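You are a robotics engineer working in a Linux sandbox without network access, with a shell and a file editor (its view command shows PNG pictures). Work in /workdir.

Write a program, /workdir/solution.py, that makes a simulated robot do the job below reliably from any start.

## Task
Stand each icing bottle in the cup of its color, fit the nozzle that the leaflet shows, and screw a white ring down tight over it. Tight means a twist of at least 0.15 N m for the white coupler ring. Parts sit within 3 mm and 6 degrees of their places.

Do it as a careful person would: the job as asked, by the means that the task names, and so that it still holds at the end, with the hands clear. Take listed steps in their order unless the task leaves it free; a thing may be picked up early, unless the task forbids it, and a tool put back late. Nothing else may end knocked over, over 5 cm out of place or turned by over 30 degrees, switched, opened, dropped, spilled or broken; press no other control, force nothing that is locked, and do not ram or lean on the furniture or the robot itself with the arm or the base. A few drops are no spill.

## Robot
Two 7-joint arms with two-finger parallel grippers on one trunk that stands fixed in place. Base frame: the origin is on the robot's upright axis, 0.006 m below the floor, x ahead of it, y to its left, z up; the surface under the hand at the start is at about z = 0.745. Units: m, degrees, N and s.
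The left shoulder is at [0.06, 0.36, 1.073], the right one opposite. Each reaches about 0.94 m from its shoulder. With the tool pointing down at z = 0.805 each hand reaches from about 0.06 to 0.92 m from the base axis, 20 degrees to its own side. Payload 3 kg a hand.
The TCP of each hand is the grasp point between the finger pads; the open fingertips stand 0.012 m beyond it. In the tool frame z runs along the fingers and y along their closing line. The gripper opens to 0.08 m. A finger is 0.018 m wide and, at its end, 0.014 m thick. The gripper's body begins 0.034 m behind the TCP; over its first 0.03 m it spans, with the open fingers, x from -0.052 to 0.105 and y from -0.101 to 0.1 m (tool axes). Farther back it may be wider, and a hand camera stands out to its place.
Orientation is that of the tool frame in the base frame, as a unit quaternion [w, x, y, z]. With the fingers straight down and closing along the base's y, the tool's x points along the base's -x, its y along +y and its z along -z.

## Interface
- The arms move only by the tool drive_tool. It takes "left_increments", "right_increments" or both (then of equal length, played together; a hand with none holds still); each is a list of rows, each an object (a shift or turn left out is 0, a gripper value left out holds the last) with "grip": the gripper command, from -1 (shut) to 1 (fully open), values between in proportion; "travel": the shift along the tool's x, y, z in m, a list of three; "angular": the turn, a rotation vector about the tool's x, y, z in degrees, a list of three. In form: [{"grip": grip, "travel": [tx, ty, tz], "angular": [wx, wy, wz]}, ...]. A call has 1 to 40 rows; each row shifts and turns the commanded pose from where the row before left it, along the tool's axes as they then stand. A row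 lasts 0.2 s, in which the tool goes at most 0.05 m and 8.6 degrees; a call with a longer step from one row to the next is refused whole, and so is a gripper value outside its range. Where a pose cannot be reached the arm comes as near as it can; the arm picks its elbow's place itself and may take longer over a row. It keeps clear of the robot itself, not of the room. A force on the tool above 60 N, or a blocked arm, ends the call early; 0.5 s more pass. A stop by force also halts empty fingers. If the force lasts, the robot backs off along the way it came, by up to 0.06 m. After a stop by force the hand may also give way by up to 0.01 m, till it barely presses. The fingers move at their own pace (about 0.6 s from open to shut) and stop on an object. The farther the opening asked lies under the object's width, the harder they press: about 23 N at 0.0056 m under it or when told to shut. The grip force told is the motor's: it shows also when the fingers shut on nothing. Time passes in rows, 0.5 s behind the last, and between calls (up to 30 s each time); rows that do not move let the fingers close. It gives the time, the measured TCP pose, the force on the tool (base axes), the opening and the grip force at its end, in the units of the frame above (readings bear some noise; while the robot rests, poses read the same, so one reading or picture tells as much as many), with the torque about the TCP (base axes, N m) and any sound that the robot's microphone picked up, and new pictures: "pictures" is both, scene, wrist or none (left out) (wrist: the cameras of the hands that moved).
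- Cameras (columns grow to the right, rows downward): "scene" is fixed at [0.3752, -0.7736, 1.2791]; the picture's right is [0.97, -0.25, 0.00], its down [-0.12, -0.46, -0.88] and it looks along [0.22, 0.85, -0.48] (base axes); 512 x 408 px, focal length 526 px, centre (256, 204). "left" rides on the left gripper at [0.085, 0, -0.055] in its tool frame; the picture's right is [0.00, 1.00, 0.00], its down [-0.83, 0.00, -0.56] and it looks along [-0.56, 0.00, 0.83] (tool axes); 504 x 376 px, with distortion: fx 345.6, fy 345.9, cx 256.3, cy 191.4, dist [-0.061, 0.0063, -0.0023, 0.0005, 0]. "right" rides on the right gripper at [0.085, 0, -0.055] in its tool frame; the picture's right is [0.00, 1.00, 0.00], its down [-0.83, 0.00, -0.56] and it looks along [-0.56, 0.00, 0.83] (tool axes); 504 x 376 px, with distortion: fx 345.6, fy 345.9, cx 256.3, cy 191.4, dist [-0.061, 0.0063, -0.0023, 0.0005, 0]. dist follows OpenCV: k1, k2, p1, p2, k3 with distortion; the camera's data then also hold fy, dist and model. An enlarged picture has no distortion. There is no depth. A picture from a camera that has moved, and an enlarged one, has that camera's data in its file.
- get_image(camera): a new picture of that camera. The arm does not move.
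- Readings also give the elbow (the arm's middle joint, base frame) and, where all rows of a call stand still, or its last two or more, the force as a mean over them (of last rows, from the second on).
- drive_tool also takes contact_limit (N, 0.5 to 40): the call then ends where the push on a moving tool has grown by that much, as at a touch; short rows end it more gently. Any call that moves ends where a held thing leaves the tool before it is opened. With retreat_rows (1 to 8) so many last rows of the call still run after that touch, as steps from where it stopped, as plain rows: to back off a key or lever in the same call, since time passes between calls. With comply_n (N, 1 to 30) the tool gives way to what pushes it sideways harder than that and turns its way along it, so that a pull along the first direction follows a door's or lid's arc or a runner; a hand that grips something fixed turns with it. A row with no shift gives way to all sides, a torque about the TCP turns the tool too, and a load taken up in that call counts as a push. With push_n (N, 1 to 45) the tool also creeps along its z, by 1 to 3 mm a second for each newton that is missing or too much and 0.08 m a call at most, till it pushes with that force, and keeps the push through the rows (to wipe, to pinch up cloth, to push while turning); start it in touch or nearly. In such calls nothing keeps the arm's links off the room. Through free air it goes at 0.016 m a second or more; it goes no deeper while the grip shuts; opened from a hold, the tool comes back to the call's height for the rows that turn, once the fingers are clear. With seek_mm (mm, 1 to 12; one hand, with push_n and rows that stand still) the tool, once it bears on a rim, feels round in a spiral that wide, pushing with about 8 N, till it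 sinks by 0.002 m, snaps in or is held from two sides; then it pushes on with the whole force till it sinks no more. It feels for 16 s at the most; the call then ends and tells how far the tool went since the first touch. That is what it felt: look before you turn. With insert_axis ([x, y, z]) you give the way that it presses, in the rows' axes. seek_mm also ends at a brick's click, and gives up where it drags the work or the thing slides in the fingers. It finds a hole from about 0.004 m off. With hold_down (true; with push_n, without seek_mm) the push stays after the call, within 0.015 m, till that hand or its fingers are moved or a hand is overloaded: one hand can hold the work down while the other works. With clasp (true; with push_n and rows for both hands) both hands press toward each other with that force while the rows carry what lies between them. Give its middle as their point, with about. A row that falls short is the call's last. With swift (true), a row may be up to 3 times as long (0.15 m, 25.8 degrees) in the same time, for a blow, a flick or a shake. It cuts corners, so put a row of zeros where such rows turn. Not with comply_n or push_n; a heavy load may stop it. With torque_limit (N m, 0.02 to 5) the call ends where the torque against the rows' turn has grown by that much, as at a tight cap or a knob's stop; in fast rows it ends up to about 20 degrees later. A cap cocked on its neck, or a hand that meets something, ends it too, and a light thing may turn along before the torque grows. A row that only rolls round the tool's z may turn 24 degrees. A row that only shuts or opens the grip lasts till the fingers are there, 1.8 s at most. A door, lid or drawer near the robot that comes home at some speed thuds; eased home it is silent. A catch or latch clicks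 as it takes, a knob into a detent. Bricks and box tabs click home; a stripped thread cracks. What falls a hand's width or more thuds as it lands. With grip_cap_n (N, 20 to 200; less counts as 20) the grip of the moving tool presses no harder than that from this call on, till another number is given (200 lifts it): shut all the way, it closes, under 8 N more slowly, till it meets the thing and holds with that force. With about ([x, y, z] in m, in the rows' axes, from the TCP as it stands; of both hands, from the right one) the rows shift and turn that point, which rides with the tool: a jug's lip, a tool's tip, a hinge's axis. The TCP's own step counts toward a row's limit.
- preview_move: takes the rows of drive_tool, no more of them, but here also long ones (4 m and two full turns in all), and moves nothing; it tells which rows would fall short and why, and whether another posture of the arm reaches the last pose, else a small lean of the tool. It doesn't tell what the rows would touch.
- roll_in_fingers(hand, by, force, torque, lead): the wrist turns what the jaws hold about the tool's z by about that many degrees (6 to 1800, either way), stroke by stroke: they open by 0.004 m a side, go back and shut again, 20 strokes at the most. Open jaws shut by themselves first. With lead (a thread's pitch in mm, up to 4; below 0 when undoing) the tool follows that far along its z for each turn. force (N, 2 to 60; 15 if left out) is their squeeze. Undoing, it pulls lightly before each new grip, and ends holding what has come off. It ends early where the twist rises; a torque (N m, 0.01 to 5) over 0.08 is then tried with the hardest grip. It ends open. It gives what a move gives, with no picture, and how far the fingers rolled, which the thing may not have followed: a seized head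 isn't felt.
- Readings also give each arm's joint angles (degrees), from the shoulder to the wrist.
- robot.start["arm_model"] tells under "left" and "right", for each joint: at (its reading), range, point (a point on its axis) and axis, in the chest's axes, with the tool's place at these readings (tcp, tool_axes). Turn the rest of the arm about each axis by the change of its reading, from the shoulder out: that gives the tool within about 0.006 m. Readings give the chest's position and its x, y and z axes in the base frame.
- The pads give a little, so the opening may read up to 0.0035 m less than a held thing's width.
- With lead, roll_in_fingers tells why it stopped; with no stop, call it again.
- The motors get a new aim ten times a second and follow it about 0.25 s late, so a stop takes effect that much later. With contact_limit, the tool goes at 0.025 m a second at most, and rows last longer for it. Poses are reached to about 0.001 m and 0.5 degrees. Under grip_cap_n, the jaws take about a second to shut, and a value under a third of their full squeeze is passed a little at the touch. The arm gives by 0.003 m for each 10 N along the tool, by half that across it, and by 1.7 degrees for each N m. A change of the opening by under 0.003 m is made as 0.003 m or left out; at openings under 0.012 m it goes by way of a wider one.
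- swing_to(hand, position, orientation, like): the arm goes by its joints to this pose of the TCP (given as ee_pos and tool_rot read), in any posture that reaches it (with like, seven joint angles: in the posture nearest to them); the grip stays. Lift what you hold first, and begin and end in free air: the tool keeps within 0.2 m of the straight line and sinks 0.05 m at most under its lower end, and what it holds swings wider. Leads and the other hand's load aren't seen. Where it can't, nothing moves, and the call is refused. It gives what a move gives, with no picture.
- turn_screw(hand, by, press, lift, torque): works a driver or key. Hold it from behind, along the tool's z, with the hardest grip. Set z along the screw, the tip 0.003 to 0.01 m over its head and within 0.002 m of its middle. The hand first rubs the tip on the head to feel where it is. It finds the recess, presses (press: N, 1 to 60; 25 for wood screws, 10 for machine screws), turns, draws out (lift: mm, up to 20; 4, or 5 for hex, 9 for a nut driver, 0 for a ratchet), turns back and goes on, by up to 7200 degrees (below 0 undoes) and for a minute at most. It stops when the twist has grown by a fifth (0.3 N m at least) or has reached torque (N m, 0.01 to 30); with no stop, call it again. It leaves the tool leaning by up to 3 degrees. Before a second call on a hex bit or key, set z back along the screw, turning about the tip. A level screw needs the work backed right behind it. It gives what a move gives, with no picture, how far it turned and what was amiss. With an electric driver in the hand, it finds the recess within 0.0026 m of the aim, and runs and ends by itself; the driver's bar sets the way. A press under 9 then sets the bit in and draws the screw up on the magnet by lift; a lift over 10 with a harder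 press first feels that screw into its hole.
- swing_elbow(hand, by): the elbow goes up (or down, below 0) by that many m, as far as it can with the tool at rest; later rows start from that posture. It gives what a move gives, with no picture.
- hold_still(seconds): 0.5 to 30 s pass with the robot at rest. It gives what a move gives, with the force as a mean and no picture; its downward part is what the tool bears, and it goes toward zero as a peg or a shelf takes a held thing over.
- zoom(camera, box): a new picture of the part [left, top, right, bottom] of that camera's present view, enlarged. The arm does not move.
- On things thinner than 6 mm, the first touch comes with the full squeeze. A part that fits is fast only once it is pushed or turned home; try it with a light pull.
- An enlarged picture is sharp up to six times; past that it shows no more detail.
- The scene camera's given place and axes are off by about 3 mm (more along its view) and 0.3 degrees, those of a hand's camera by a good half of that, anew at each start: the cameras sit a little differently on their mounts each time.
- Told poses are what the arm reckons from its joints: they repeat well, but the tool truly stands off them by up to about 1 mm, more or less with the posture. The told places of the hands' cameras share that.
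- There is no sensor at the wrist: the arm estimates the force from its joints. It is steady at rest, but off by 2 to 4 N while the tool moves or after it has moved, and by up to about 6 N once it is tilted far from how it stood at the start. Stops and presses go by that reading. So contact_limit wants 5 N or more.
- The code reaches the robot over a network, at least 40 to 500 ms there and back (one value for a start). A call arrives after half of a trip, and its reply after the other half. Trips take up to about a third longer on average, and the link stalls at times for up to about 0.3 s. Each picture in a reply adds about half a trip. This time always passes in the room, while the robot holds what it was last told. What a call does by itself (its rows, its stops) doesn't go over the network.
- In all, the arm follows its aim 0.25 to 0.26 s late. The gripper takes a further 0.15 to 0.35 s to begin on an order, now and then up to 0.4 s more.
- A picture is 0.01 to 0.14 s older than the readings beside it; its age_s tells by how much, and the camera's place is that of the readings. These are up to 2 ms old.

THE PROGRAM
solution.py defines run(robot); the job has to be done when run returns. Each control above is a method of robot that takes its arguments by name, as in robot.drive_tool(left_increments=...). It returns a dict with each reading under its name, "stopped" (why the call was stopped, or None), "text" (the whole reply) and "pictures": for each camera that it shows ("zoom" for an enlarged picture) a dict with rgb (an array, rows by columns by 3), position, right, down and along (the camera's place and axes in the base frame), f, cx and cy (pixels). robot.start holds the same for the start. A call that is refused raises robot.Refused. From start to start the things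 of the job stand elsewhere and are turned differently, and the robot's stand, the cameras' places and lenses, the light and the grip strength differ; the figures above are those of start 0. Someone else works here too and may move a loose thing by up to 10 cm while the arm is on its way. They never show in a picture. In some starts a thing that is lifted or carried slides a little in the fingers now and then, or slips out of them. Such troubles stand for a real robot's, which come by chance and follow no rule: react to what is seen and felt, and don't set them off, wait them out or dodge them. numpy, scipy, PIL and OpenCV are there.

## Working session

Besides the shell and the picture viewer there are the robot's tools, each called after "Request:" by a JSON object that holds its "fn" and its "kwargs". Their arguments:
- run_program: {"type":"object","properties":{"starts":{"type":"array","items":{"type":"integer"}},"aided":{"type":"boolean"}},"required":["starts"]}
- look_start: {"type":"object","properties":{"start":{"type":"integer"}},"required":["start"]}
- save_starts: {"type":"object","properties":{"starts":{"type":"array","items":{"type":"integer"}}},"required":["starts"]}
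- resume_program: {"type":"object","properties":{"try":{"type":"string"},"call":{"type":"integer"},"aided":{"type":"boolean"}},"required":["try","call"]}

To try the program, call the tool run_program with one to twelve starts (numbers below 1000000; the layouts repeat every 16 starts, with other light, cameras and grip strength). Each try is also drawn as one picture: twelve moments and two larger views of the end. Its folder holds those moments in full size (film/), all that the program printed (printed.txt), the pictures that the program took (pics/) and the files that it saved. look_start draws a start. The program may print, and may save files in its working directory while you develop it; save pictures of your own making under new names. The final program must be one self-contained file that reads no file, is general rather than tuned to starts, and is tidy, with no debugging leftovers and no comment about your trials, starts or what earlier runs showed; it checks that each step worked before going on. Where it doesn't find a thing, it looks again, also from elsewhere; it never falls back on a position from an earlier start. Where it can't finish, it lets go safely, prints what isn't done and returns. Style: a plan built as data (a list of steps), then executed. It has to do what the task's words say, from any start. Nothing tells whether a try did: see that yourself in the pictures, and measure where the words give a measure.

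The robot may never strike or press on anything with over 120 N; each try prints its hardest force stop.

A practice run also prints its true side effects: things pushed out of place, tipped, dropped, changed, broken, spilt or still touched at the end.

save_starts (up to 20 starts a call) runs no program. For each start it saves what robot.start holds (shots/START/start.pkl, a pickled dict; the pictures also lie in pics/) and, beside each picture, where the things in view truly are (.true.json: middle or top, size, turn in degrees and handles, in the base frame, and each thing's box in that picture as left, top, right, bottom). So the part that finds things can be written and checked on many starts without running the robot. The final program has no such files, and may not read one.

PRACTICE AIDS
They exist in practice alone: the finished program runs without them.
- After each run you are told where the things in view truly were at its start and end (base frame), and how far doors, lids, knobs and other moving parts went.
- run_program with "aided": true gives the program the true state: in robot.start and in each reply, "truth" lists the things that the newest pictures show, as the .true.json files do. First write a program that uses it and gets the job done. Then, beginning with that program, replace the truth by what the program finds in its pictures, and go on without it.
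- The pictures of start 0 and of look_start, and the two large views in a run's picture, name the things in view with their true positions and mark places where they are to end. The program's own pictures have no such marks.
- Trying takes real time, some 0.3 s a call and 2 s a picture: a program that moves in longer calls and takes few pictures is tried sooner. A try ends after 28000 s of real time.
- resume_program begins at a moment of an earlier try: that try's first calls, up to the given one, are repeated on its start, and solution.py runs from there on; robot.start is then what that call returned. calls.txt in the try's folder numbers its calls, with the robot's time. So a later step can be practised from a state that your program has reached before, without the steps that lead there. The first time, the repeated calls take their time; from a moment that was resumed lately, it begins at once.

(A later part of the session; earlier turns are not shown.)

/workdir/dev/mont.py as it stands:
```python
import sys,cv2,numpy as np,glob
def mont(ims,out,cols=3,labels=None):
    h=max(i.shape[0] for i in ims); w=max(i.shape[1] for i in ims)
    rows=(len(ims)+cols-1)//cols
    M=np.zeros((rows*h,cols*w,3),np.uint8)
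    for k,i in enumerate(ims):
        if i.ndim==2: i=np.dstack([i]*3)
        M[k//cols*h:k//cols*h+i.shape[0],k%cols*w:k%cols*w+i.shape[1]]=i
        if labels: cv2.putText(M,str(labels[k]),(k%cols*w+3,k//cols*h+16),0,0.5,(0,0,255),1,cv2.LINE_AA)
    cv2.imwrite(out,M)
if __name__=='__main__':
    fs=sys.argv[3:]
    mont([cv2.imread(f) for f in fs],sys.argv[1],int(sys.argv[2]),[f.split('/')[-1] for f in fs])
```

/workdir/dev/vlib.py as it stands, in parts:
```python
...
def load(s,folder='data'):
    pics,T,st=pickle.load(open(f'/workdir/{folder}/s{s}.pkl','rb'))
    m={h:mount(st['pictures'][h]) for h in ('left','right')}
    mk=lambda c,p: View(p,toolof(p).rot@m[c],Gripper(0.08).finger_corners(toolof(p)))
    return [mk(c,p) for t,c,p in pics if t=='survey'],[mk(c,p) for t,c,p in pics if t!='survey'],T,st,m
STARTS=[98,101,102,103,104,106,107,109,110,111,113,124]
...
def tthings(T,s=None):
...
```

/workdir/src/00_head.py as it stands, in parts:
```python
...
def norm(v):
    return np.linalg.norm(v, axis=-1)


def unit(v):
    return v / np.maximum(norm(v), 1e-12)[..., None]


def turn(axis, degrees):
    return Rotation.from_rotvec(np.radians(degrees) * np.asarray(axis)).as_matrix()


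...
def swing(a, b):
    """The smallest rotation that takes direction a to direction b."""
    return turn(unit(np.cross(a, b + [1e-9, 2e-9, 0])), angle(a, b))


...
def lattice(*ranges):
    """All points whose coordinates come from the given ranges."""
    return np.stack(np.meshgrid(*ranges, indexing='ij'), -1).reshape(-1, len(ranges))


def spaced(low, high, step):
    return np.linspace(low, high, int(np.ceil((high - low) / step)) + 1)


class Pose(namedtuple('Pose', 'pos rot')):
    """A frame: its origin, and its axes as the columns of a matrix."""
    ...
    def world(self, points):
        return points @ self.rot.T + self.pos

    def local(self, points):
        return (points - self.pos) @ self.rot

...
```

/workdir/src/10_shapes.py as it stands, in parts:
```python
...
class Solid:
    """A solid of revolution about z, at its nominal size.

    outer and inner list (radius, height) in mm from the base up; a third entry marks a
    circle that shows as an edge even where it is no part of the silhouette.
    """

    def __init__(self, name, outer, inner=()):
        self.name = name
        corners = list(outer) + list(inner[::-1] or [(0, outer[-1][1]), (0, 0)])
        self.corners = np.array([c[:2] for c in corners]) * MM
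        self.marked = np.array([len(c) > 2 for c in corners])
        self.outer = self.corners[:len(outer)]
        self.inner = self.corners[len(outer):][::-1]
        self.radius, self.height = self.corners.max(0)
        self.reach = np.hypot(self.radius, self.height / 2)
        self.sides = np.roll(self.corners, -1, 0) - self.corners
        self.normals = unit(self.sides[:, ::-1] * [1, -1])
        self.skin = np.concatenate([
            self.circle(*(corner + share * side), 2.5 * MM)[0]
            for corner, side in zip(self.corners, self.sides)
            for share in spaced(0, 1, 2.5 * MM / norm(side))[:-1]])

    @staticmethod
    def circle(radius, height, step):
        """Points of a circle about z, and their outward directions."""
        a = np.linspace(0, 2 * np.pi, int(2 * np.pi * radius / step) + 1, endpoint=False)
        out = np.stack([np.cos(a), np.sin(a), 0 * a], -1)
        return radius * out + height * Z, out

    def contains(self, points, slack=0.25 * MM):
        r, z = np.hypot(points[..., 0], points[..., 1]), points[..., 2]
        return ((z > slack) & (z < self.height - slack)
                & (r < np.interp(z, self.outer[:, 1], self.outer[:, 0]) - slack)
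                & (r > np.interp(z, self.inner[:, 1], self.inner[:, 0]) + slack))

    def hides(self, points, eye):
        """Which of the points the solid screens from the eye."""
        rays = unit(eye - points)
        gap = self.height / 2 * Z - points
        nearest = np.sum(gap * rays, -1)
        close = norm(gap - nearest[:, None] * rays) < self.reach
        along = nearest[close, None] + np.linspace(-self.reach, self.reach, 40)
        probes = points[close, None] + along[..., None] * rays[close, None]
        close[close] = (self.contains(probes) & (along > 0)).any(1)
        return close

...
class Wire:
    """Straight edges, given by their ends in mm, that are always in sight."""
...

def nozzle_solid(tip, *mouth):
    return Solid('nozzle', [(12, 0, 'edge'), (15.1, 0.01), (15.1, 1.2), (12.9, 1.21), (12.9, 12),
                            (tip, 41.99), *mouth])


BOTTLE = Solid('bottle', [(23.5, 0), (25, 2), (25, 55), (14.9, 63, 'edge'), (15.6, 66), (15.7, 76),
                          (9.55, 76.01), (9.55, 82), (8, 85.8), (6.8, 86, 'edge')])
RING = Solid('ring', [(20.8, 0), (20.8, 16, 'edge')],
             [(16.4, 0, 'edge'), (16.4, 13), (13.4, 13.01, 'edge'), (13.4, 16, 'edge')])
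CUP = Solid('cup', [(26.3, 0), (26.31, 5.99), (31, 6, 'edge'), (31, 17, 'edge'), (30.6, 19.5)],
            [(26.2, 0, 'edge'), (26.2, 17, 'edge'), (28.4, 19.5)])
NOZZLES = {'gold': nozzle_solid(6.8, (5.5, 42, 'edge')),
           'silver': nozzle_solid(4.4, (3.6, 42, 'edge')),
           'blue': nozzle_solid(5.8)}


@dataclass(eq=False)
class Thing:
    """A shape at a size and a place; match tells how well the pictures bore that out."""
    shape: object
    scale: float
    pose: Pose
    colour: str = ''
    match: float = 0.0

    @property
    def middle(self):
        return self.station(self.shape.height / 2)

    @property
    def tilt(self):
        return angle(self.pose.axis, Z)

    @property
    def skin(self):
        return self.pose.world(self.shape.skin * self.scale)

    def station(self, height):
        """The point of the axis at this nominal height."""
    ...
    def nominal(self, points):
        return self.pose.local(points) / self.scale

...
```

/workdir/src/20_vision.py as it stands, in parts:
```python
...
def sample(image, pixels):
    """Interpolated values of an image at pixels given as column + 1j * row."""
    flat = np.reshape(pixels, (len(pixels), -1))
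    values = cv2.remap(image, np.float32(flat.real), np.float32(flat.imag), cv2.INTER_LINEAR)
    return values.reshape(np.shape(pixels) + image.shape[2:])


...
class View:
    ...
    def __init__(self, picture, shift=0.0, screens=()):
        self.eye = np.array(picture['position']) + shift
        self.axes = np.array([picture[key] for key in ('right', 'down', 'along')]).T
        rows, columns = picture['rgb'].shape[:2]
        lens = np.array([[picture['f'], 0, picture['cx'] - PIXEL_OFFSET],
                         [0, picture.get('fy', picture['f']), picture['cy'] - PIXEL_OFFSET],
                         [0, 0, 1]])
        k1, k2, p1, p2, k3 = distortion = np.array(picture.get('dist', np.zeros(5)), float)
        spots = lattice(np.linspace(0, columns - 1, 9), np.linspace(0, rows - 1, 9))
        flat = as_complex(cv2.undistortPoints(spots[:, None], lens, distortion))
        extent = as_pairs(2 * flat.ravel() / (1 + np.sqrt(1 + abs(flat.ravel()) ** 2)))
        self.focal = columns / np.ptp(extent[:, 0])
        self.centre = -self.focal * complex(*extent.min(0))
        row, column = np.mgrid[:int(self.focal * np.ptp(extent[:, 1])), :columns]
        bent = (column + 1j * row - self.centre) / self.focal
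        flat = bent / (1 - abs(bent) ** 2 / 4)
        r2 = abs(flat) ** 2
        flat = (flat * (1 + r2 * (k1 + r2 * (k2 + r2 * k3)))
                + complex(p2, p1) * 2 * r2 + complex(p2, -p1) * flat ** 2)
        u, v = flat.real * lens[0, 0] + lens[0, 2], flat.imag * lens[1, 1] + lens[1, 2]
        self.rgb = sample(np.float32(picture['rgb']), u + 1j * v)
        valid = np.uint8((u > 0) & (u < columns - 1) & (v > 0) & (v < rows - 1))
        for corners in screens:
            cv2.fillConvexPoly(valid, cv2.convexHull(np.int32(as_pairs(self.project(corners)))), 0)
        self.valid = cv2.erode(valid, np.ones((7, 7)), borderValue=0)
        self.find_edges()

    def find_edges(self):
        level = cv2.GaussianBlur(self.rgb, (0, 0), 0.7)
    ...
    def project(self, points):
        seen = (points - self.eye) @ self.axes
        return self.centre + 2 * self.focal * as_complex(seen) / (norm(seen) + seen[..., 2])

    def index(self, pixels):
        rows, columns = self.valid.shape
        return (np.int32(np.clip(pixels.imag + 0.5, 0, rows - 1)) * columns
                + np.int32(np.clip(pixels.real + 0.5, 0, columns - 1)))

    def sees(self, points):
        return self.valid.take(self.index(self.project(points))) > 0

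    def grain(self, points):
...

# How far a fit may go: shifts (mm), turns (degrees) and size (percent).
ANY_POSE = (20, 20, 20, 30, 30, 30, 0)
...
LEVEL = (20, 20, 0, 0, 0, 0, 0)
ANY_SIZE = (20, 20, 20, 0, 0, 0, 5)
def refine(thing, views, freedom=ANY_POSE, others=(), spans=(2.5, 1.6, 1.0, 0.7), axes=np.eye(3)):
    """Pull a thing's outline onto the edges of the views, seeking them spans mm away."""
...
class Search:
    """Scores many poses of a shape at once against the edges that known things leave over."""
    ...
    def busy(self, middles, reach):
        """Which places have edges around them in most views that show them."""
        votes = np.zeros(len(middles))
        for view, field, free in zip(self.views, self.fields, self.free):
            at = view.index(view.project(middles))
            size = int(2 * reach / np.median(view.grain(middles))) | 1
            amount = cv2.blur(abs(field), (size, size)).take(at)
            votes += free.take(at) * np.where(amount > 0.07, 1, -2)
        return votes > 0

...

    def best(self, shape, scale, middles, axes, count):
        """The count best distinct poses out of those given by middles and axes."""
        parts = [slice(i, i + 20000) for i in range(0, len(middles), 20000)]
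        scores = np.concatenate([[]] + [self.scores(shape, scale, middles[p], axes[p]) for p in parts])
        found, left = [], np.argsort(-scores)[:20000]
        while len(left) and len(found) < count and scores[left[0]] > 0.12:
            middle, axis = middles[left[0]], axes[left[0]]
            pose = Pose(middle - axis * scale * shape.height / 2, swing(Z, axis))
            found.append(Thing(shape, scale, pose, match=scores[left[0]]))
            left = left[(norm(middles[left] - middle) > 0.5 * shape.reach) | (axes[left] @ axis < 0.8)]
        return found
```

View /workdir/dev/v.png

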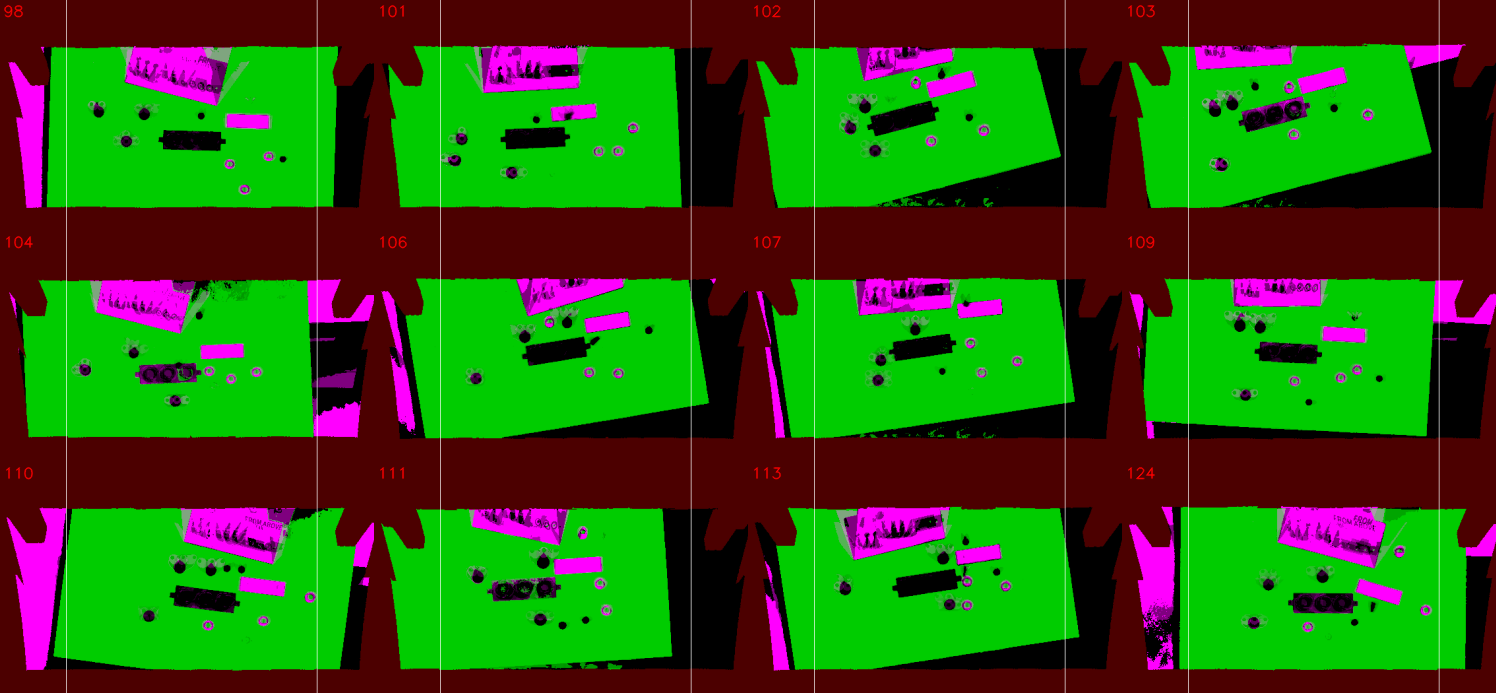

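```bash
cd /workdir; python3 - <<'EOF'
s=open('src/10_shapes.py').read()
s=s.replace('''    circle that shows as an edge even where it is no part of the silhouette.
    """

    def __init__(self, name, outer, inner=()):
        self.name = name
''','''    circle that shows as an edge even where it is no part of the silhouette.  coat gives
    the heights between which the outside has the colour that the thing is named for.
    """

    def __init__(self, name, coat, outer, inner=()):
        self.name = name
''')
s=s.replace('''            for share in spaced(0, 1, 2.5 * MM / norm(side))[:-1]])
''','''            for share in spaced(0, 1, 2.5 * MM / norm(side))[:-1]])
        self.coat = np.concatenate([self.circle(self.radius_at(z), z, 2.5 * MM)[0]
                                    for z in spaced(*coat, 2.5) * MM])
''')
s=s.replace('''    def contains(self, points''','''    def radius_at(self, height):
        return np.interp(height, self.outer[:, 1], self.outer[:, 0])

    def droop(self, axes):
        """How far the lowest point lies below the middle, for each direction of the axis."""
        r, z = self.corners.T
        return (norm(axes[..., :2])[..., None] * r - axes[..., 2:] * (z - self.height / 2)).max(-1)

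    def contains(self, points''')
s=s.replace("(r < np.interp(z, self.outer[:, 1], self.outer[:, 0]) - slack)","(r < self.radius_at(z) - slack)")
a=s.index('def nozzle_solid'); b=s.index('@dataclass')
s=s[:a]+'''def nozzle_solid(tip, *mouth):
    return Solid('nozzle', (5, 32), [(12, 0, 'edge'), (15.1, 0.01), (15.1, 1.2), (12.9, 1.21),
                                     (12.9, 12), (tip, 41.99), *mouth])


BOTTLE = Solid('bottle', (20, 59), [(23.5, 0), (25, 2), (25, 55.5), (14.9, 63.3, 'edge'), (15.6, 66),
                                    (15.7, 76.3), (9.55, 76.31), (9.55, 82.5), (8, 86.2), (6.8, 86.3, 'edge')])
RING = Solid('ring', (2, 15), [(20.85, 0), (20.85, 16, 'edge')],
             [(16.4, 0, 'edge'), (16.4, 13), (13.4, 13.01, 'edge'), (13.4, 16, 'edge')])
CUP = Solid('cup', (8, 15), [(26.3, 0), (26.31, 5.99), (31, 6, 'edge'), (31, 17, 'edge'), (30.6, 19.5)],
            [(26.2, 0, 'edge'), (26.2, 17, 'edge'), (28.4, 19.5)])
NOZZLES = {'blue': nozzle_solid(5.8),
           'gold': nozzle_solid(6.8, (5.5, 42, 'edge')),
           'silver': nozzle_solid(4.4, (3.6, 42, 'edge'))}
ICINGS = ('pink', 'yellow', 'green')
SHAPES = {'bottle': dict.fromkeys(ICINGS, BOTTLE), 'ring': {'white': RING}, 'nozzle': NOZZLES}


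'''+s[b:]
s=s.replace('''    @property
    def middle(self):''','''    def __str__(self):
        return f'{self.colour} {self.shape.name}'

    @property
    def middle(self):''')
s=s.replace('''    @property
    def skin(self):''','''    @property
    def bottom(self):
        return self.middle[2] - self.shape.droop(self.pose.axis) * self.scale

    @property
    def skin(self):''')
s=s.replace('''    def hides(self, points, eye):
        return self.shape.hides(''','''    def contains(self, points, slack):
        return self.shape.contains(self.nominal(points), slack)

    def hides(self, points, eye):
        return self.shape.hides(''')
open('src/10_shapes.py','w').write(s)
s=open('src/20_vision.py').read()
s=s.replace(' - PIXEL_OFFSET',' - 0.5')
s=s.replace('''# How far a fit may go''','''# Colours, as log(red / green) + 1j * log(blue / green).
PALETTE = {'pink': 0.48 + 0.2j, 'yellow': 0.08 - 1.0j, 'green': -0.62 - 0.52j, 'white': -0.05 - 0.07j,
           'gold': -0.12 - 0.72j, 'silver': -0.25 - 0.05j, 'blue': -0.68 + 0.45j}


def chroma(rgb):
    red, green, blue = np.moveaxis(np.log(rgb + 10), -1, 0)
    return red - green + 1j * (blue - green)


def nearest_colour(tint, names):
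    return min(names, key=lambda name: abs(PALETTE[name] - tint))


def tint_of(thing, views, others=()):
    """The chroma of a thing's coat."""
    coat, colours = thing.pose.world(thing.shape.coat * thing.scale), [np.zeros((1, 3))]
    for view in views:
        seen = view.sees(coat)
        for screen in [thing, *others]:
            seen[seen] = ~screen.hides(coat[seen], view.eye)
        colours.append(view.rgb.reshape(-1, 3)[np.unique(view.index(view.project(coat[seen])))])
    return chroma(np.median(np.concatenate(colours), 0))


# How far a fit may go''')
a=s.index('    def best(self')
s=s[:a]+'''    def best(self, shape, scale, spots, levels, axes, count):
        """The best distinct poses with the middle over one of the spots, the lowest point
        on one of the levels and one of the axes."""
        rise = np.mean(levels) + shape.droop(axes).mean()
        spots = spots[self.busy(np.c_[spots, np.full(len(spots), rise)], shape.reach)]
        spot, level, way = lattice(*(range(len(a)) for a in (spots, levels, axes))).T
        middles = np.c_[spots[spot], np.array(levels)[level] + scale * shape.droop(axes)[way]]
        axes = axes[way]
        scores = np.concatenate([[]] + [self.scores(shape, scale, middles[i:i + 5000], axes[i:i + 5000])
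                                        for i in range(0, len(middles), 5000)])
        found, left = [], np.argsort(-scores)[:30000]
        while len(left) and len(found) < count and scores[left[0]] > 0.12:
            middle, axis = middles[left[0]], axes[left[0]]
            pose = Pose(middle - axis * scale * shape.height / 2, swing(Z, axis))
            found.append(Thing(shape, scale, pose, match=scores[left[0]]))
            left = left[(norm(middles[left] - middle) > 0.5 * shape.reach) | (axes[left] @ axis < 0.8)]
        return found


def directions(*tilts):
    """Directions at these angles from straight up, some 15 degrees apart all round."""
    return np.concatenate([Solid.circle(np.sin(tilt), np.cos(tilt), np.radians(15))[0]
                           for tilt in np.radians(tilts)])


STANDING = directions(0)
RESTING = {'bottle': directions(0, 90), 'nozzle': directions(0, 15, 102), 'ring': directions(0, 15, 90, 180)}
ANY_AXIS = directions(*range(0, 181, 15))


'''
open('src/20_vision.py','w').write(s)
EOF
cat > src/30_scene.py <<'EOF'
# --------------------------------------------------------------------------- scene

PLATE = 4 * MM     # nominal heights over the table: the caddy's plate,
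BOARD = 10 * MM    # the peg board
PEG = 18 * MM      # and its pegs
LEAFLET_SLOPE = 62
SURE, LIKELY = 0.5, 0.33  # shares of an outline that have to be found in the pictures


class Setback(Exception):
    """Something did not go as planned; the step has to look and try again."""


def sheet(origin, first, second, step):
    """Points that fill the parallelogram spanned by two vectors."""
    shares = lattice(spaced(0, 1, step / norm(first)), spaced(0, 1, step / norm(second)))
    return origin + shares @ np.array([first, second])


def biggest_patch(mask):
    labels, count = ndimage.label(mask)
    return mask & (labels == 1 + np.argmax(np.bincount(labels.ravel(), minlength=count + 2)[1:]))


class Scene:
    """What is known of the table and of all that stands on it."""

    def __init__(self, views):
        self.parts, self.cups = [], {}
        self.find_level(views)
        self.find_caddy(views)
        self.map_table(views)

    # Things that stay where they are

    def find_level(self, views):
        """The table's height and the size of the set, from the bottles and rings on it."""
        search = Search(views, [], np.array([0.6, 0, 0.745]))
        spots = lattice(spaced(0.3, 0.9, 3 * MM), spaced(-0.65, 0.5, 3 * MM))
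        levels = 0.742 + np.array([-0.012, -0.004, 0.004, 0.012])
        found = [refine(refine(thing, views, ANY_SIZE), views, ANY_SIZE) for shape in (RING, BOTTLE)
                 for thing in search.best(shape, 1.0, spots, levels, STANDING, 3)]
        found = [thing for thing in found if thing.match > SURE]
        if len(found) < 3:
            raise Setback('too few bottles and rings are in sight')
        heights = np.array([thing.pose.pos[2] for thing in found])
        self.table = heights[abs(heights - np.sort(heights)[1]) < 3 * MM].mean()
        self.scale = np.median([thing.scale for thing in found])

    def find_caddy(self, views):
        floor = self.table + PLATE * self.scale
        search = Search(views, [], np.array([0.6, 0, floor]))
        spots = lattice(spaced(0.35, 0.85, 2.5 * MM), spaced(-0.5, 0.45, 2.5 * MM))
        found = [refine(cup, views, LEVEL) for cup in search.best(CUP, self.scale, spots, [floor], STANDING, 8)]
        rows = [(a, b, c) for a, b, c in itertools.permutations(found, 3)
                if 0.065 < norm(a.middle - b.middle) < 0.12 and norm(a.middle + c.middle - 2 * b.middle) < 0.008]
        if not rows:
            raise Setback('the caddy is not in sight')
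        row = max(rows, key=lambda cups: sum(cup.match for cup in cups))
        tints = [tint_of(cup, views, row) for cup in row]
        names = min(itertools.permutations(ICINGS),
                    key=lambda names: sum(abs(PALETTE[n] - tint) ** 2 for n, tint in zip(names, tints)))
        self.cups = {name: replace(cup, colour=name) for name, cup in zip(names, row)}
        along = unit(row[2].middle - row[0].middle)
        length, width = 0.3 * self.scale * along, 0.09 * self.scale * np.cross(Z, along)
        self.fixtures = [sheet(row[1].pose.pos - (length + width) / 2, length, width, 4 * MM)]

    def map_table(self, views):
        """The table's extent, the leaflet and the peg board, from where the table's colour shows."""
        xs, ys = np.arange(0.2, 1.2, 3 * MM), np.arange(-0.9, 0.8, 3 * MM)
        cells = lattice(xs, ys, [self.table]).reshape(len(xs), len(ys), 3)
        middle = (abs(cells[..., 0] - 0.55) < 0.2) & (abs(cells[..., 1] + 0.05) < 0.45)
        bare, white = np.zeros(middle.shape, bool), np.zeros(middle.shape)
        for view in views:
            seen, rgb = view.sees(cells), sample(cv2.GaussianBlur(view.rgb, (0, 0), 1), view.project(cells))
            table = np.median(rgb[seen & middle], 0)
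            alike = abs(chroma(rgb) - chroma(table)) < 0.16
            pale = ~alike & (abs(chroma(rgb) - PALETTE['white']) < 0.25) & (rgb[..., 0] > 1.4 * table[0])
            bare |= seen & alike & (rgb.sum(-1) > 0.5 * table.sum())
            white += seen * np.where(pale, 1, -1)
        top = biggest_patch(ndimage.binary_opening(bare, iterations=4))
        self.border = cv2.convexHull(np.float32(cells[top][:, :2]))
        inside = cv2.fillConvexPoly(np.uint8(top), cv2.convexHull(np.argwhere(top)[:, ::-1]), 1) > 0
        behind = cells[..., 0] > max(cup.middle[0] for cup in self.cups.values()) + 0.05
        footprint = biggest_patch(ndimage.binary_opening(inside & ~bare & behind, iterations=14))
        if not footprint.any():
            raise Setback('the leaflet is not in sight')
        self.place_leaflet(cells, ndimage.binary_dilation(footprint, iterations=25), white > 0, bare)
        across, back = np.moveaxis(self.leaflet.local(cells)[..., :2], -1, 0)
        inside &= (abs(across) > self.leaflet_width / 2) | (back < 0)
        self.spots = cells[inside][:, :2]
        self.place_board(cells, inside & (white > 0))
        corners = np.c_[cv2.approxPolyDP(self.border, 0.01, True)[:, 0], np.zeros(0)[:, None][:0].sum(0)[:0].reshape(1, 0).repeat(len(cv2.approxPolyDP(self.border, 0.01, True)), 0)]

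EOF
```

```text
(no output)
```

```bash
cd /workdir; python3 - <<'EOF'
s=open('src/30_scene.py').read()
a=s.index("        top = biggest_patch(")
s=s[:a]+'''        top = biggest_patch(ndimage.binary_opening(bare, iterations=3))
        hull = cv2.convexHull(np.argwhere(top)[:, ::-1])[:, 0]
        inside = cv2.fillConvexPoly(np.uint8(top), hull, 1) > 0
        behind = cells[..., 0] > min(cup.middle[0] for cup in self.cups.values()) + 0.05
        footprint = biggest_patch(ndimage.binary_opening(inside & ~bare & behind, iterations=9))
        foot = ndimage.binary_dilation(footprint, iterations=30) & (white > 0) & np.roll(bare, 2, 0)
        self.place_leaflet(cells[foot & inside])
        across, back, _ = np.moveaxis(self.leaflet.local(cells), -1, 0)
        inside &= (abs(across) > self.leaflet_width / 2) | (back < 0)
        self.spots = cells[ndimage.binary_erosion(inside, iterations=3)][:, :2]
        self.place_board(cells, inside & (white > 0), views)
        corners = cells[hull[:, 1], hull[:, 0]]
        for a, b in zip(corners, np.roll(corners, 1, 0)):
            if abs(b - a)[0] > abs(b - a)[1] or a[0] > 0.7:  # all sides but the near one may have a wall
                self.fixtures.append(sheet(a, b - a, 0.45 * Z, 15 * MM))

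    def place_leaflet(self, foot):
        """The leaflet's frame (across, back, up) from points along its lower edge."""
        if len(foot) < 50:
            raise Setback('the leaflet is not in sight')
        frames = [turn(Z, heading - 90) for heading in np.arange(-45, 45, 0.5)]
        depths = [np.sort(foot @ frame[:, 1]) for frame in frames]
        votes = np.array([np.searchsorted(d, d + 8 * MM) - np.arange(len(d)) for d in depths])
        best, first = np.unravel_index(votes.argmax(), votes.shape)
        across, back, _ = (foot @ frames[best]).T
        left, right = np.percentile(across[abs(back - depths[best][first] - 4 * MM) < 6 * MM], [1, 99])
        self.leaflet = Pose(frames[best] @ [(left + right) / 2, depths[best][first], self.table], frames[best])
        self.leaflet_width = width = right - left + 0.02
        face = sheet(-width / 2 * X, width * X, 0.75 * width * turn(X, LEAFLET_SLOPE)[:, 1], 12 * MM)
        self.fixtures += [self.leaflet.world(face * [1, 1, share]) for share in (1, 0.6, 0.25)]

    def place_board(self, cells, white, views):
        half = np.array([100, 30, 0])
        corners = half * np.array([(1, 1, 0), (-1, 1, 0), (-1, -1, 0), (1, -1, 0)])
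        rim = Wire(list(zip(corners, np.roll(corners, 1, 0))))
        offsets = (cells[:61, :61] - cells[30, 30]) / self.scale / MM
        guesses = []
        for heading in range(0, 180, 4):
            stamp = (abs(offsets @ turn(Z, heading)) <= half).all(-1)
            filled = cv2.filter2D(np.float32(white), -1, stamp / stamp.sum())
            centre = cells.reshape(-1, 3)[filled.argmax()] + 14 * MM * Z
            guesses.append(Thing(rim, self.scale, Pose(centre, turn(Z, heading)), match=filled.max()))
        board = max(guesses, key=lambda guess: guess.match)
        if board.match < 0.5:
            return
        board = refine(board, views, (20, 20, 5, 0, 0, 10, 0), spans=(8, 5, 3, 2, 1))
        length, width = (board.pose.rot * 2 * half * MM * self.scale).T[:2]
        top = sheet(board.middle - (length + width) / 2, length, width, 4 * MM)
        peg = np.concatenate([Solid.circle(r * MM, PEG * self.scale, 3 * MM)[0] for r in (4, 8)])
        self.fixtures += [top, top[::3] - 6 * MM * Z]
        self.fixtures += [peg + [*(board.middle + share * length)[:2], self.table] for share in (-0.32, 0, 0.32)]
        self.board = board

    # Loose parts

    def things(self, without=()):
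        return [thing for thing in [*self.cups.values(), *self.parts] if thing not in without]

    def missing(self, kind):
        """The colours of the parts of this kind whose place is not known."""
        known = [part.colour for part in self.parts if part.shape.name == kind]
        return ['white'] * (3 - len(known)) if kind == 'ring' else [c for c in SHAPES[kind] if c not in known]

    def confirm(self, guess, views, others):
        """Fit a guessed part and name its colour; its match is 0 if it cannot be there."""
        shapes = SHAPES[guess.shape.name]
        others = [o for o in others if norm(o.middle - guess.middle) < 0.15]
        part = refine(guess, views, ANY_POSE, others, (2.5, 1.6, 1.0))
        tint = tint_of(part, views, others)
        colour = nearest_colour(tint, shapes)
        part = refine(replace(part, shape=shapes[colour], colour=colour), views, ANY_POSE, others, (1.2, 0.7))
        if part.tilt < 10:
            straight = Pose(part.middle - part.shape.height * part.scale / 2 * Z, np.eye(3))
            straight = refine(replace(part, pose=straight), views, UPRIGHT, others, (1.2, 0.7))
            if straight.match > 0.93 * part.match:
                part = straight
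        skin = part.skin[::3]
        sunk = part.bottom < self.table - 4 * MM or any(o.contains(skin, 2 * MM).mean() > 0.03 for o in others)
        props = np.concatenate([self.fixed_near(part.middle, 0.07)] + [o.skin for o in others])
        afloat = part.bottom > self.table + 5 * MM and cKDTree(props).query(skin)[0].min() > 5 * MM
        if sunk or afloat or abs(tint - PALETTE[colour]) > 0.3 + 0.3 * abs(PALETTE[colour]):
            part.match = 0.0
        return part

    def seek(self, kind, views, others, spots, levels, axes, count):
        """Likely poses of a part of this kind, the best first."""
        search = Search(views, [o for o in others if o.shape is not CUP], np.append(spots.mean(0), levels[0]))
        shape = next(iter(SHAPES[kind].values()))
        found = [self.confirm(guess, [view for view in views if view.sees(guess.middle)], others)
                 for guess in search.best(shape, self.scale, spots, levels, axes, count)]
        return sorted(found, key=lambda part: -part.match)

    def discover(self, views):
        """Seek the missing parts on the table: standing first, then lying, then leaning."""
        spots = self.spots[sum(view.sees(np.insert(self.spots, 2, self.table + 0.01, 1)) for view in views) > 1]
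        levels = self.table + self.scale * np.array([0, PLATE, BOARD])
        rounds = [(dict.fromkeys(SHAPES, STANDING), SURE), (RESTING, SURE), (dict.fromkeys(SHAPES, ANY_AXIS), LIKELY)]
        for (axes, least), kind in itertools.product(rounds, SHAPES):
            if not self.missing(kind) or not len(spots):
                continue
            for part in self.seek(kind, views, self.things(), spots, levels, axes[kind], 16):
                apart = all(norm(part.middle - other.middle) > 0.02 for other in self.parts)
                if part.match > least and apart and part.colour in self.missing(kind):
                    self.parts.append(part)

    # Room to move

    def fixed_near(self, point, radius):
        return self.fixed.data[self.fixed.query_ball_point(point, radius)]


'''
s=s.replace("xs, ys = np.arange(0.2, 1.2, 3 * MM), np.arange(-0.9, 0.8, 3 * MM)","xs, ys = np.arange(0.2, 1.2, 4 * MM), np.arange(-0.9, 0.8, 4 * MM)")
s=s.replace("        self.map_table(views)\n","        self.map_table(views)\n        self.fixed = cKDTree(np.concatenate(self.fixtures))\n")
open('src/30_scene.py','w').write(s)
EOF
cd dev; cat > v9.py <<'EOF'
from vlib import *
for s in [int(a) for a in sys.argv[1:]] or STARTS:
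    V,L,T,st,m=load(s); TT=tthings(T); t0=time.time()
    S=Scene(V); t1=time.time(); S.discover(V); t2=time.time()
    z0=np.median([t.pose.pos[2] for t in TT]); b=[t for t in T if 'peg' in t['name']][0]; lf=[t for t in T+st['truth'] if 'leaflet' in t['name']]
    print(s,'%.1f %.1f s'%(t1-t0,t2-t1),'dz %.1f ds %.1f%%'%((S.table-z0)*1e3,100*(S.scale/TT[0].scale-1)),[(c[0],round(float(t.middle[1]),2)) for c,t in S.cups.items()],'board',((S.board.middle-b['centre'])*1e3).round(),'leaf %.3f'%S.leaflet_width,[(S.leaflet.local(np.array(l['centre'])).round(3),l['size'][0]) for l in lf[:1]])
    o=[]
    for p in S.parts:
        t=min([t for t in TT if str(t)==str(p)],key=lambda t:norm(t.middle-p.middle)); e=norm(t.middle-p.middle)*1e3
        o.append('%s %.2f'%(str(p)[0]+p.shape.name[0],p.match)+(' e%.0f'%e if e>2.5 else '')+(' t%.0f/%d'%(p.tilt,t.ttilt) if p.tilt>1 or t.ttilt>1 else ''))
    print('    ',', '.join(o),[S.missing(k) for k in SHAPES if S.missing(k)])
EOF
python3 v9.py
```

```text
98 2.7 3.0 s dz 0.3 ds -0.4% [('g', -0.16), ('y', -0.07), ('p', 0.01)] board [-1. -1. 10.] leaf 0.438 [(array([-0.004,  0.097,  0.135]), 0.43)]
     yb 0.81, pb 0.79, gb 0.73, wr 0.75, wr 0.74, wr 0.71, bn 0.58, gn 0.54 e4, sn 0.52 []
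101 2.5 3.2 s dz 0.6 ds -0.2% [('p', 0.15), ('y', 0.07), ('g', -0.02)] board [-1.  0. -0.] leaf 0.440 [(array([0.004, 0.096, 0.136]), 0.432)]
     gb 0.81, pb 0.77, yb 0.77, wr 0.78, wr 0.76, wr 0.64, gn 0.58, sn 0.55, bn 0.54 []
102 2.8 3.0 s dz -0.3 ds -0.2% [('p', 0.18), ('y', 0.09), ('g', 0.01)] board [-0. -0.  1.] leaf 0.406 [(array([-0.009,  0.09 ,  0.13 ]), 0.411)]
     pb 0.80, yb 0.78, gb 0.75, wr 0.68 e4, wr 0.67, wr 0.67, gn 0.55, sn 0.54, bn 0.50 []
103 2.6 2.7 s dz 0.7 ds -0.4% [('p', 0.19), ('y', 0.11), ('g', 0.02)] board [-2.  1.  1.] leaf 0.443 [(array([-0.   ,  0.098,  0.135]), 0.428)]
     pb 0.82, yb 0.81, gb 0.77, wr 0.80, wr 0.77, wr 0.76, bn 0.68, gn 0.63, sn 0.54 []
104 2.6 22.1 s dz 0.0 ds 0.3% [('g', -0.05), ('y', 0.04), ('p', 0.12)] board [-0. -0.  0.] leaf 0.412 [(array([0.004, 0.086, 0.123]), 0.391)]
     pb 0.79, gb 0.70, yb 0.66, wr 0.80, wr 0.76, wr 0.70, gn 0.58, bn 0.54, sn 0.48 []
106 2.5 18.6 s dz 0.9 ds 0.0% [('p', 0.06), ('y', -0.03), ('g', -0.11)] board [-0. -1.  0.] leaf 0.458 [(array([0.   , 0.102, 0.142]), 0.452)]
     yb 0.81, pb 0.76, gb 0.62, wr 0.75, wr 0.73, wr 0.68, bn 0.63, gn 0.54 t97/101, sn 0.40 []
107 2.6 3.0 s dz 0.1 ds -0.6% [('p', 0.09), ('y', 0.01), ('g', -0.08)] board [-3.  3.  3.] leaf 0.422 [(array([-0.003,  0.093,  0.133]), 0.42)]
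     pb 0.76, yb 0.73, gb 0.66 e4, wr 0.68, wr 0.67, wr 0.67, sn 0.64, bn 0.58, gn 0.56 []
109 2.6 22.0 s dz 0.5 ds -0.3% [('g', -0.04), ('y', 0.04), ('p', 0.13)] board [-2.  0.  8.] leaf 0.379 [(array([-0.018,  0.088,  0.123]), 0.391)]
     gb 0.81, pb 0.80, yb 0.80, wr 0.72, wr 0.66, wr 0.64, bn 0.60, gn 0.47, sn 0.46 []
110 2.6 3.2 s dz -0.8 ds 0.3% [('g', -0.22), ('y', -0.13), ('p', -0.05)] board [-1. -0. -1.] leaf 0.422 [(array([0.   , 0.092, 0.131]), 0.413)]
     pb 0.80, yb 0.71, gb 0.69, wr 0.75, wr 0.74 e3, wr 0.73, bn 0.66, sn 0.62, gn 0.59 e3 []
111 2.6 21.8 s dz -0.3 ds -0.1% [('p', 0.21), ('y', 0.12), ('g', 0.03)] board [-1. -1.  0.] leaf 0.416 [(array([-0.   ,  0.089,  0.129]), 0.407)]
     gb 0.78, yb 0.77, pb 0.74, wr 0.73, wr 0.72, sn 0.67, bn 0.61 e4, gn 0.59 e4, wr 0.41 e309 t124/0 []
113 2.7 23.0 s dz -0.3 ds -0.1% [('p', 0.07), ('y', -0.01), ('g', -0.1)] board [-2.  0.  2.] leaf 0.435 [(array([0.002, 0.094, 0.133]), 0.421)]
     pb 0.81, yb 0.70, gb 0.68, wr 0.72, wr 0.71, wr 0.67, bn 0.60, gn 0.60, sn 0.47 e13 t113/105 []
124 2.9 7.2 s dz 0.2 ds -0.2% [('p', -0.03), ('y', -0.11), ('g', -0.2)] board [-0.  1. -0.] leaf 0.463 [(array([-0.002,  0.102,  0.143]), 0.455)]
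     pb 0.79, gb 0.73, yb 0.66, wr 0.77, wr 0.74, wr 0.64, sn 0.55, gn 0.52, bn 0.63 t99/100 []
```

```bash
cd /workdir; python3 - <<'EOF'
s=open('src/20_vision.py').read()
s=s.replace('''        return self.valid.take(self.index(self.project(points))) > 0
''','''        seen = self.valid.take(self.index(self.project(points))) > 0
        return seen & ~self.board.hides(points, self.eye) if self.board else seen
'''.replace('self.board','self.leaflet'))
s=s.replace('''        self.find_edges()

''','''        self.leaflet = None  # once known, it screens what lies behind it
        self.find_edges()

''',1)
s=s.replace("votes += free.take(at) * np.where","votes += view.sees(middles) * free.take(at) * np.where")
open('src/20_vision.py','w').write(s)
s=open('src/30_scene.py').read()
a=s.index("    def place_leaflet"); b=s.index("    def place_board")
s=s[:a]+s[b:]
s=s.replace('''        self.place_leaflet(cells[foot & inside])
        across, back, _ = np.moveaxis(self.leaflet.local(cells), -1, 0)
        inside &= (abs(across) > self.leaflet_width / 2) | (back < 0)
''','''        self.leaflet = Leaflet(cells[foot & inside])
        self.fixtures.append(self.leaflet.bulk())
        for view in views:
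            view.leaflet = self.leaflet
        inside &= ~self.leaflet.hides(cells, 100 * Z)
''')
s=s.replace("LEAFLET_SLOPE = 62\n","")
s=s.replace('''class Scene:''','''class Leaflet:
    """The leaflet on its stand.  Its frame has x to the reader's right and y up the page."""
    SLOPE = 55
    ASPECT = 0.77

    def __init__(self, foot):
        """Place it by the straight run among points that may belong to its lower edge."""
        if len(foot) < 50:
            raise Setback('the leaflet is not in sight')
        frames = [turn(Z, heading - 90) for heading in np.arange(-45, 45, 0.5)]
        depths = [np.sort(foot @ frame[:, 1]) for frame in frames]
        votes = np.array([np.searchsorted(d, d + 8 * MM) - np.arange(len(d)) for d in depths])
        best, first = np.unravel_index(votes.argmax(), votes.shape)
        across, back, up = (foot @ frames[best]).T
        left, right = np.percentile(across[abs(back - depths[best][first] - 4 * MM) < 6 * MM], [1, 99])
        self.frame = Pose(frames[best] @ [(left + right) / 2, depths[best][first], up[0]],
                          frames[best] @ turn(X, self.SLOPE))
        self.width = right - left + 0.012
        self.height = self.ASPECT * self.width

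    def bulk(self):
        """Points that fill the room taken by the leaflet and its stand."""
        width = self.width + 0.01
        face = self.frame.world(sheet(-width / 2 * X, width * X, (self.height + 0.015) * Y, 12 * MM))
        return np.concatenate([face - share * (face - self.frame.pos) * Z for share in (0, 0.4, 0.75)])

    def hides(self, points, eye):
        points, eye = self.frame.local(points), self.frame.local(eye)
        depth = np.minimum(points[..., 2:], 0)
        x, y, _ = np.moveaxis(points + (eye - points) * depth / (depth - eye[2]), -1, 0)
        return (points[..., 2] < 0) & (abs(x) < self.width / 2) & (y > 0) & (y < self.height)


class Scene:''')
s=s.replace("SURE, LIKELY = 0.5, 0.33  # shares of an outline that have to be found in the pictures",
"# The share of its outline that the pictures have to show before a part is believed.\nSURE = {'bottle': 0.5, 'ring': 0.5, 'nozzle': 0.43}\nLIKELY = {'bottle': 0.38, 'ring': 0.42, 'nozzle': 0.33}")
s=s.replace("thing.match > SURE]","thing.match > SURE[thing.shape.name]]").replace("part.match > least and","part.match > least[kind] and")
open('src/30_scene.py','w').write(s)
EOF
cd dev; python3 v9.py 111 104 106; cat > v10.py <<'EOF'
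from vlib import *
ims=[]
for s in STARTS[:6]:
    V,L,T,st,m=load(s); S=Scene(V); lf=S.leaflet
    P=lf.frame.world(lattice(np.linspace(1,0,385)*lf.height,np.linspace(-.5,.5,500)*lf.width,[0])[:,[1,0,2]]).reshape(385,500,3)
    ims.append(np.uint8(sample(L[0].rgb,L[0].project(P))[...,::-1]*L[0].sees(P)[...,None]))
mont(ims,'v.png',3)
EOF
python3 v10.py
```

```text
Traceback (most recent call last):
  File "/workdir/dev/v9.py", line 6, in <module>
    print(s,'%.1f %.1f s'%(t1-t0,t2-t1),'dz %.1f ds %.1f%%'%((S.table-z0)*1e3,100*(S.scale/TT[0].scale-1)),[(c[0],round(float(t.middle[1]),2)) for c,t in S.cups.items()],'board',((S.board.middle-b['centre'])*1e3).round(),'leaf %.3f'%S.leaflet_width,[(S.leaflet.local(np.array(l['centre'])).round(3),l['size'][0]) for l in lf[:1]])
                                                                                                                                                                                                                                         ^^^^^^^^^^^^^^^
AttributeError: 'Scene' object has no attribute 'leaflet_width'
```

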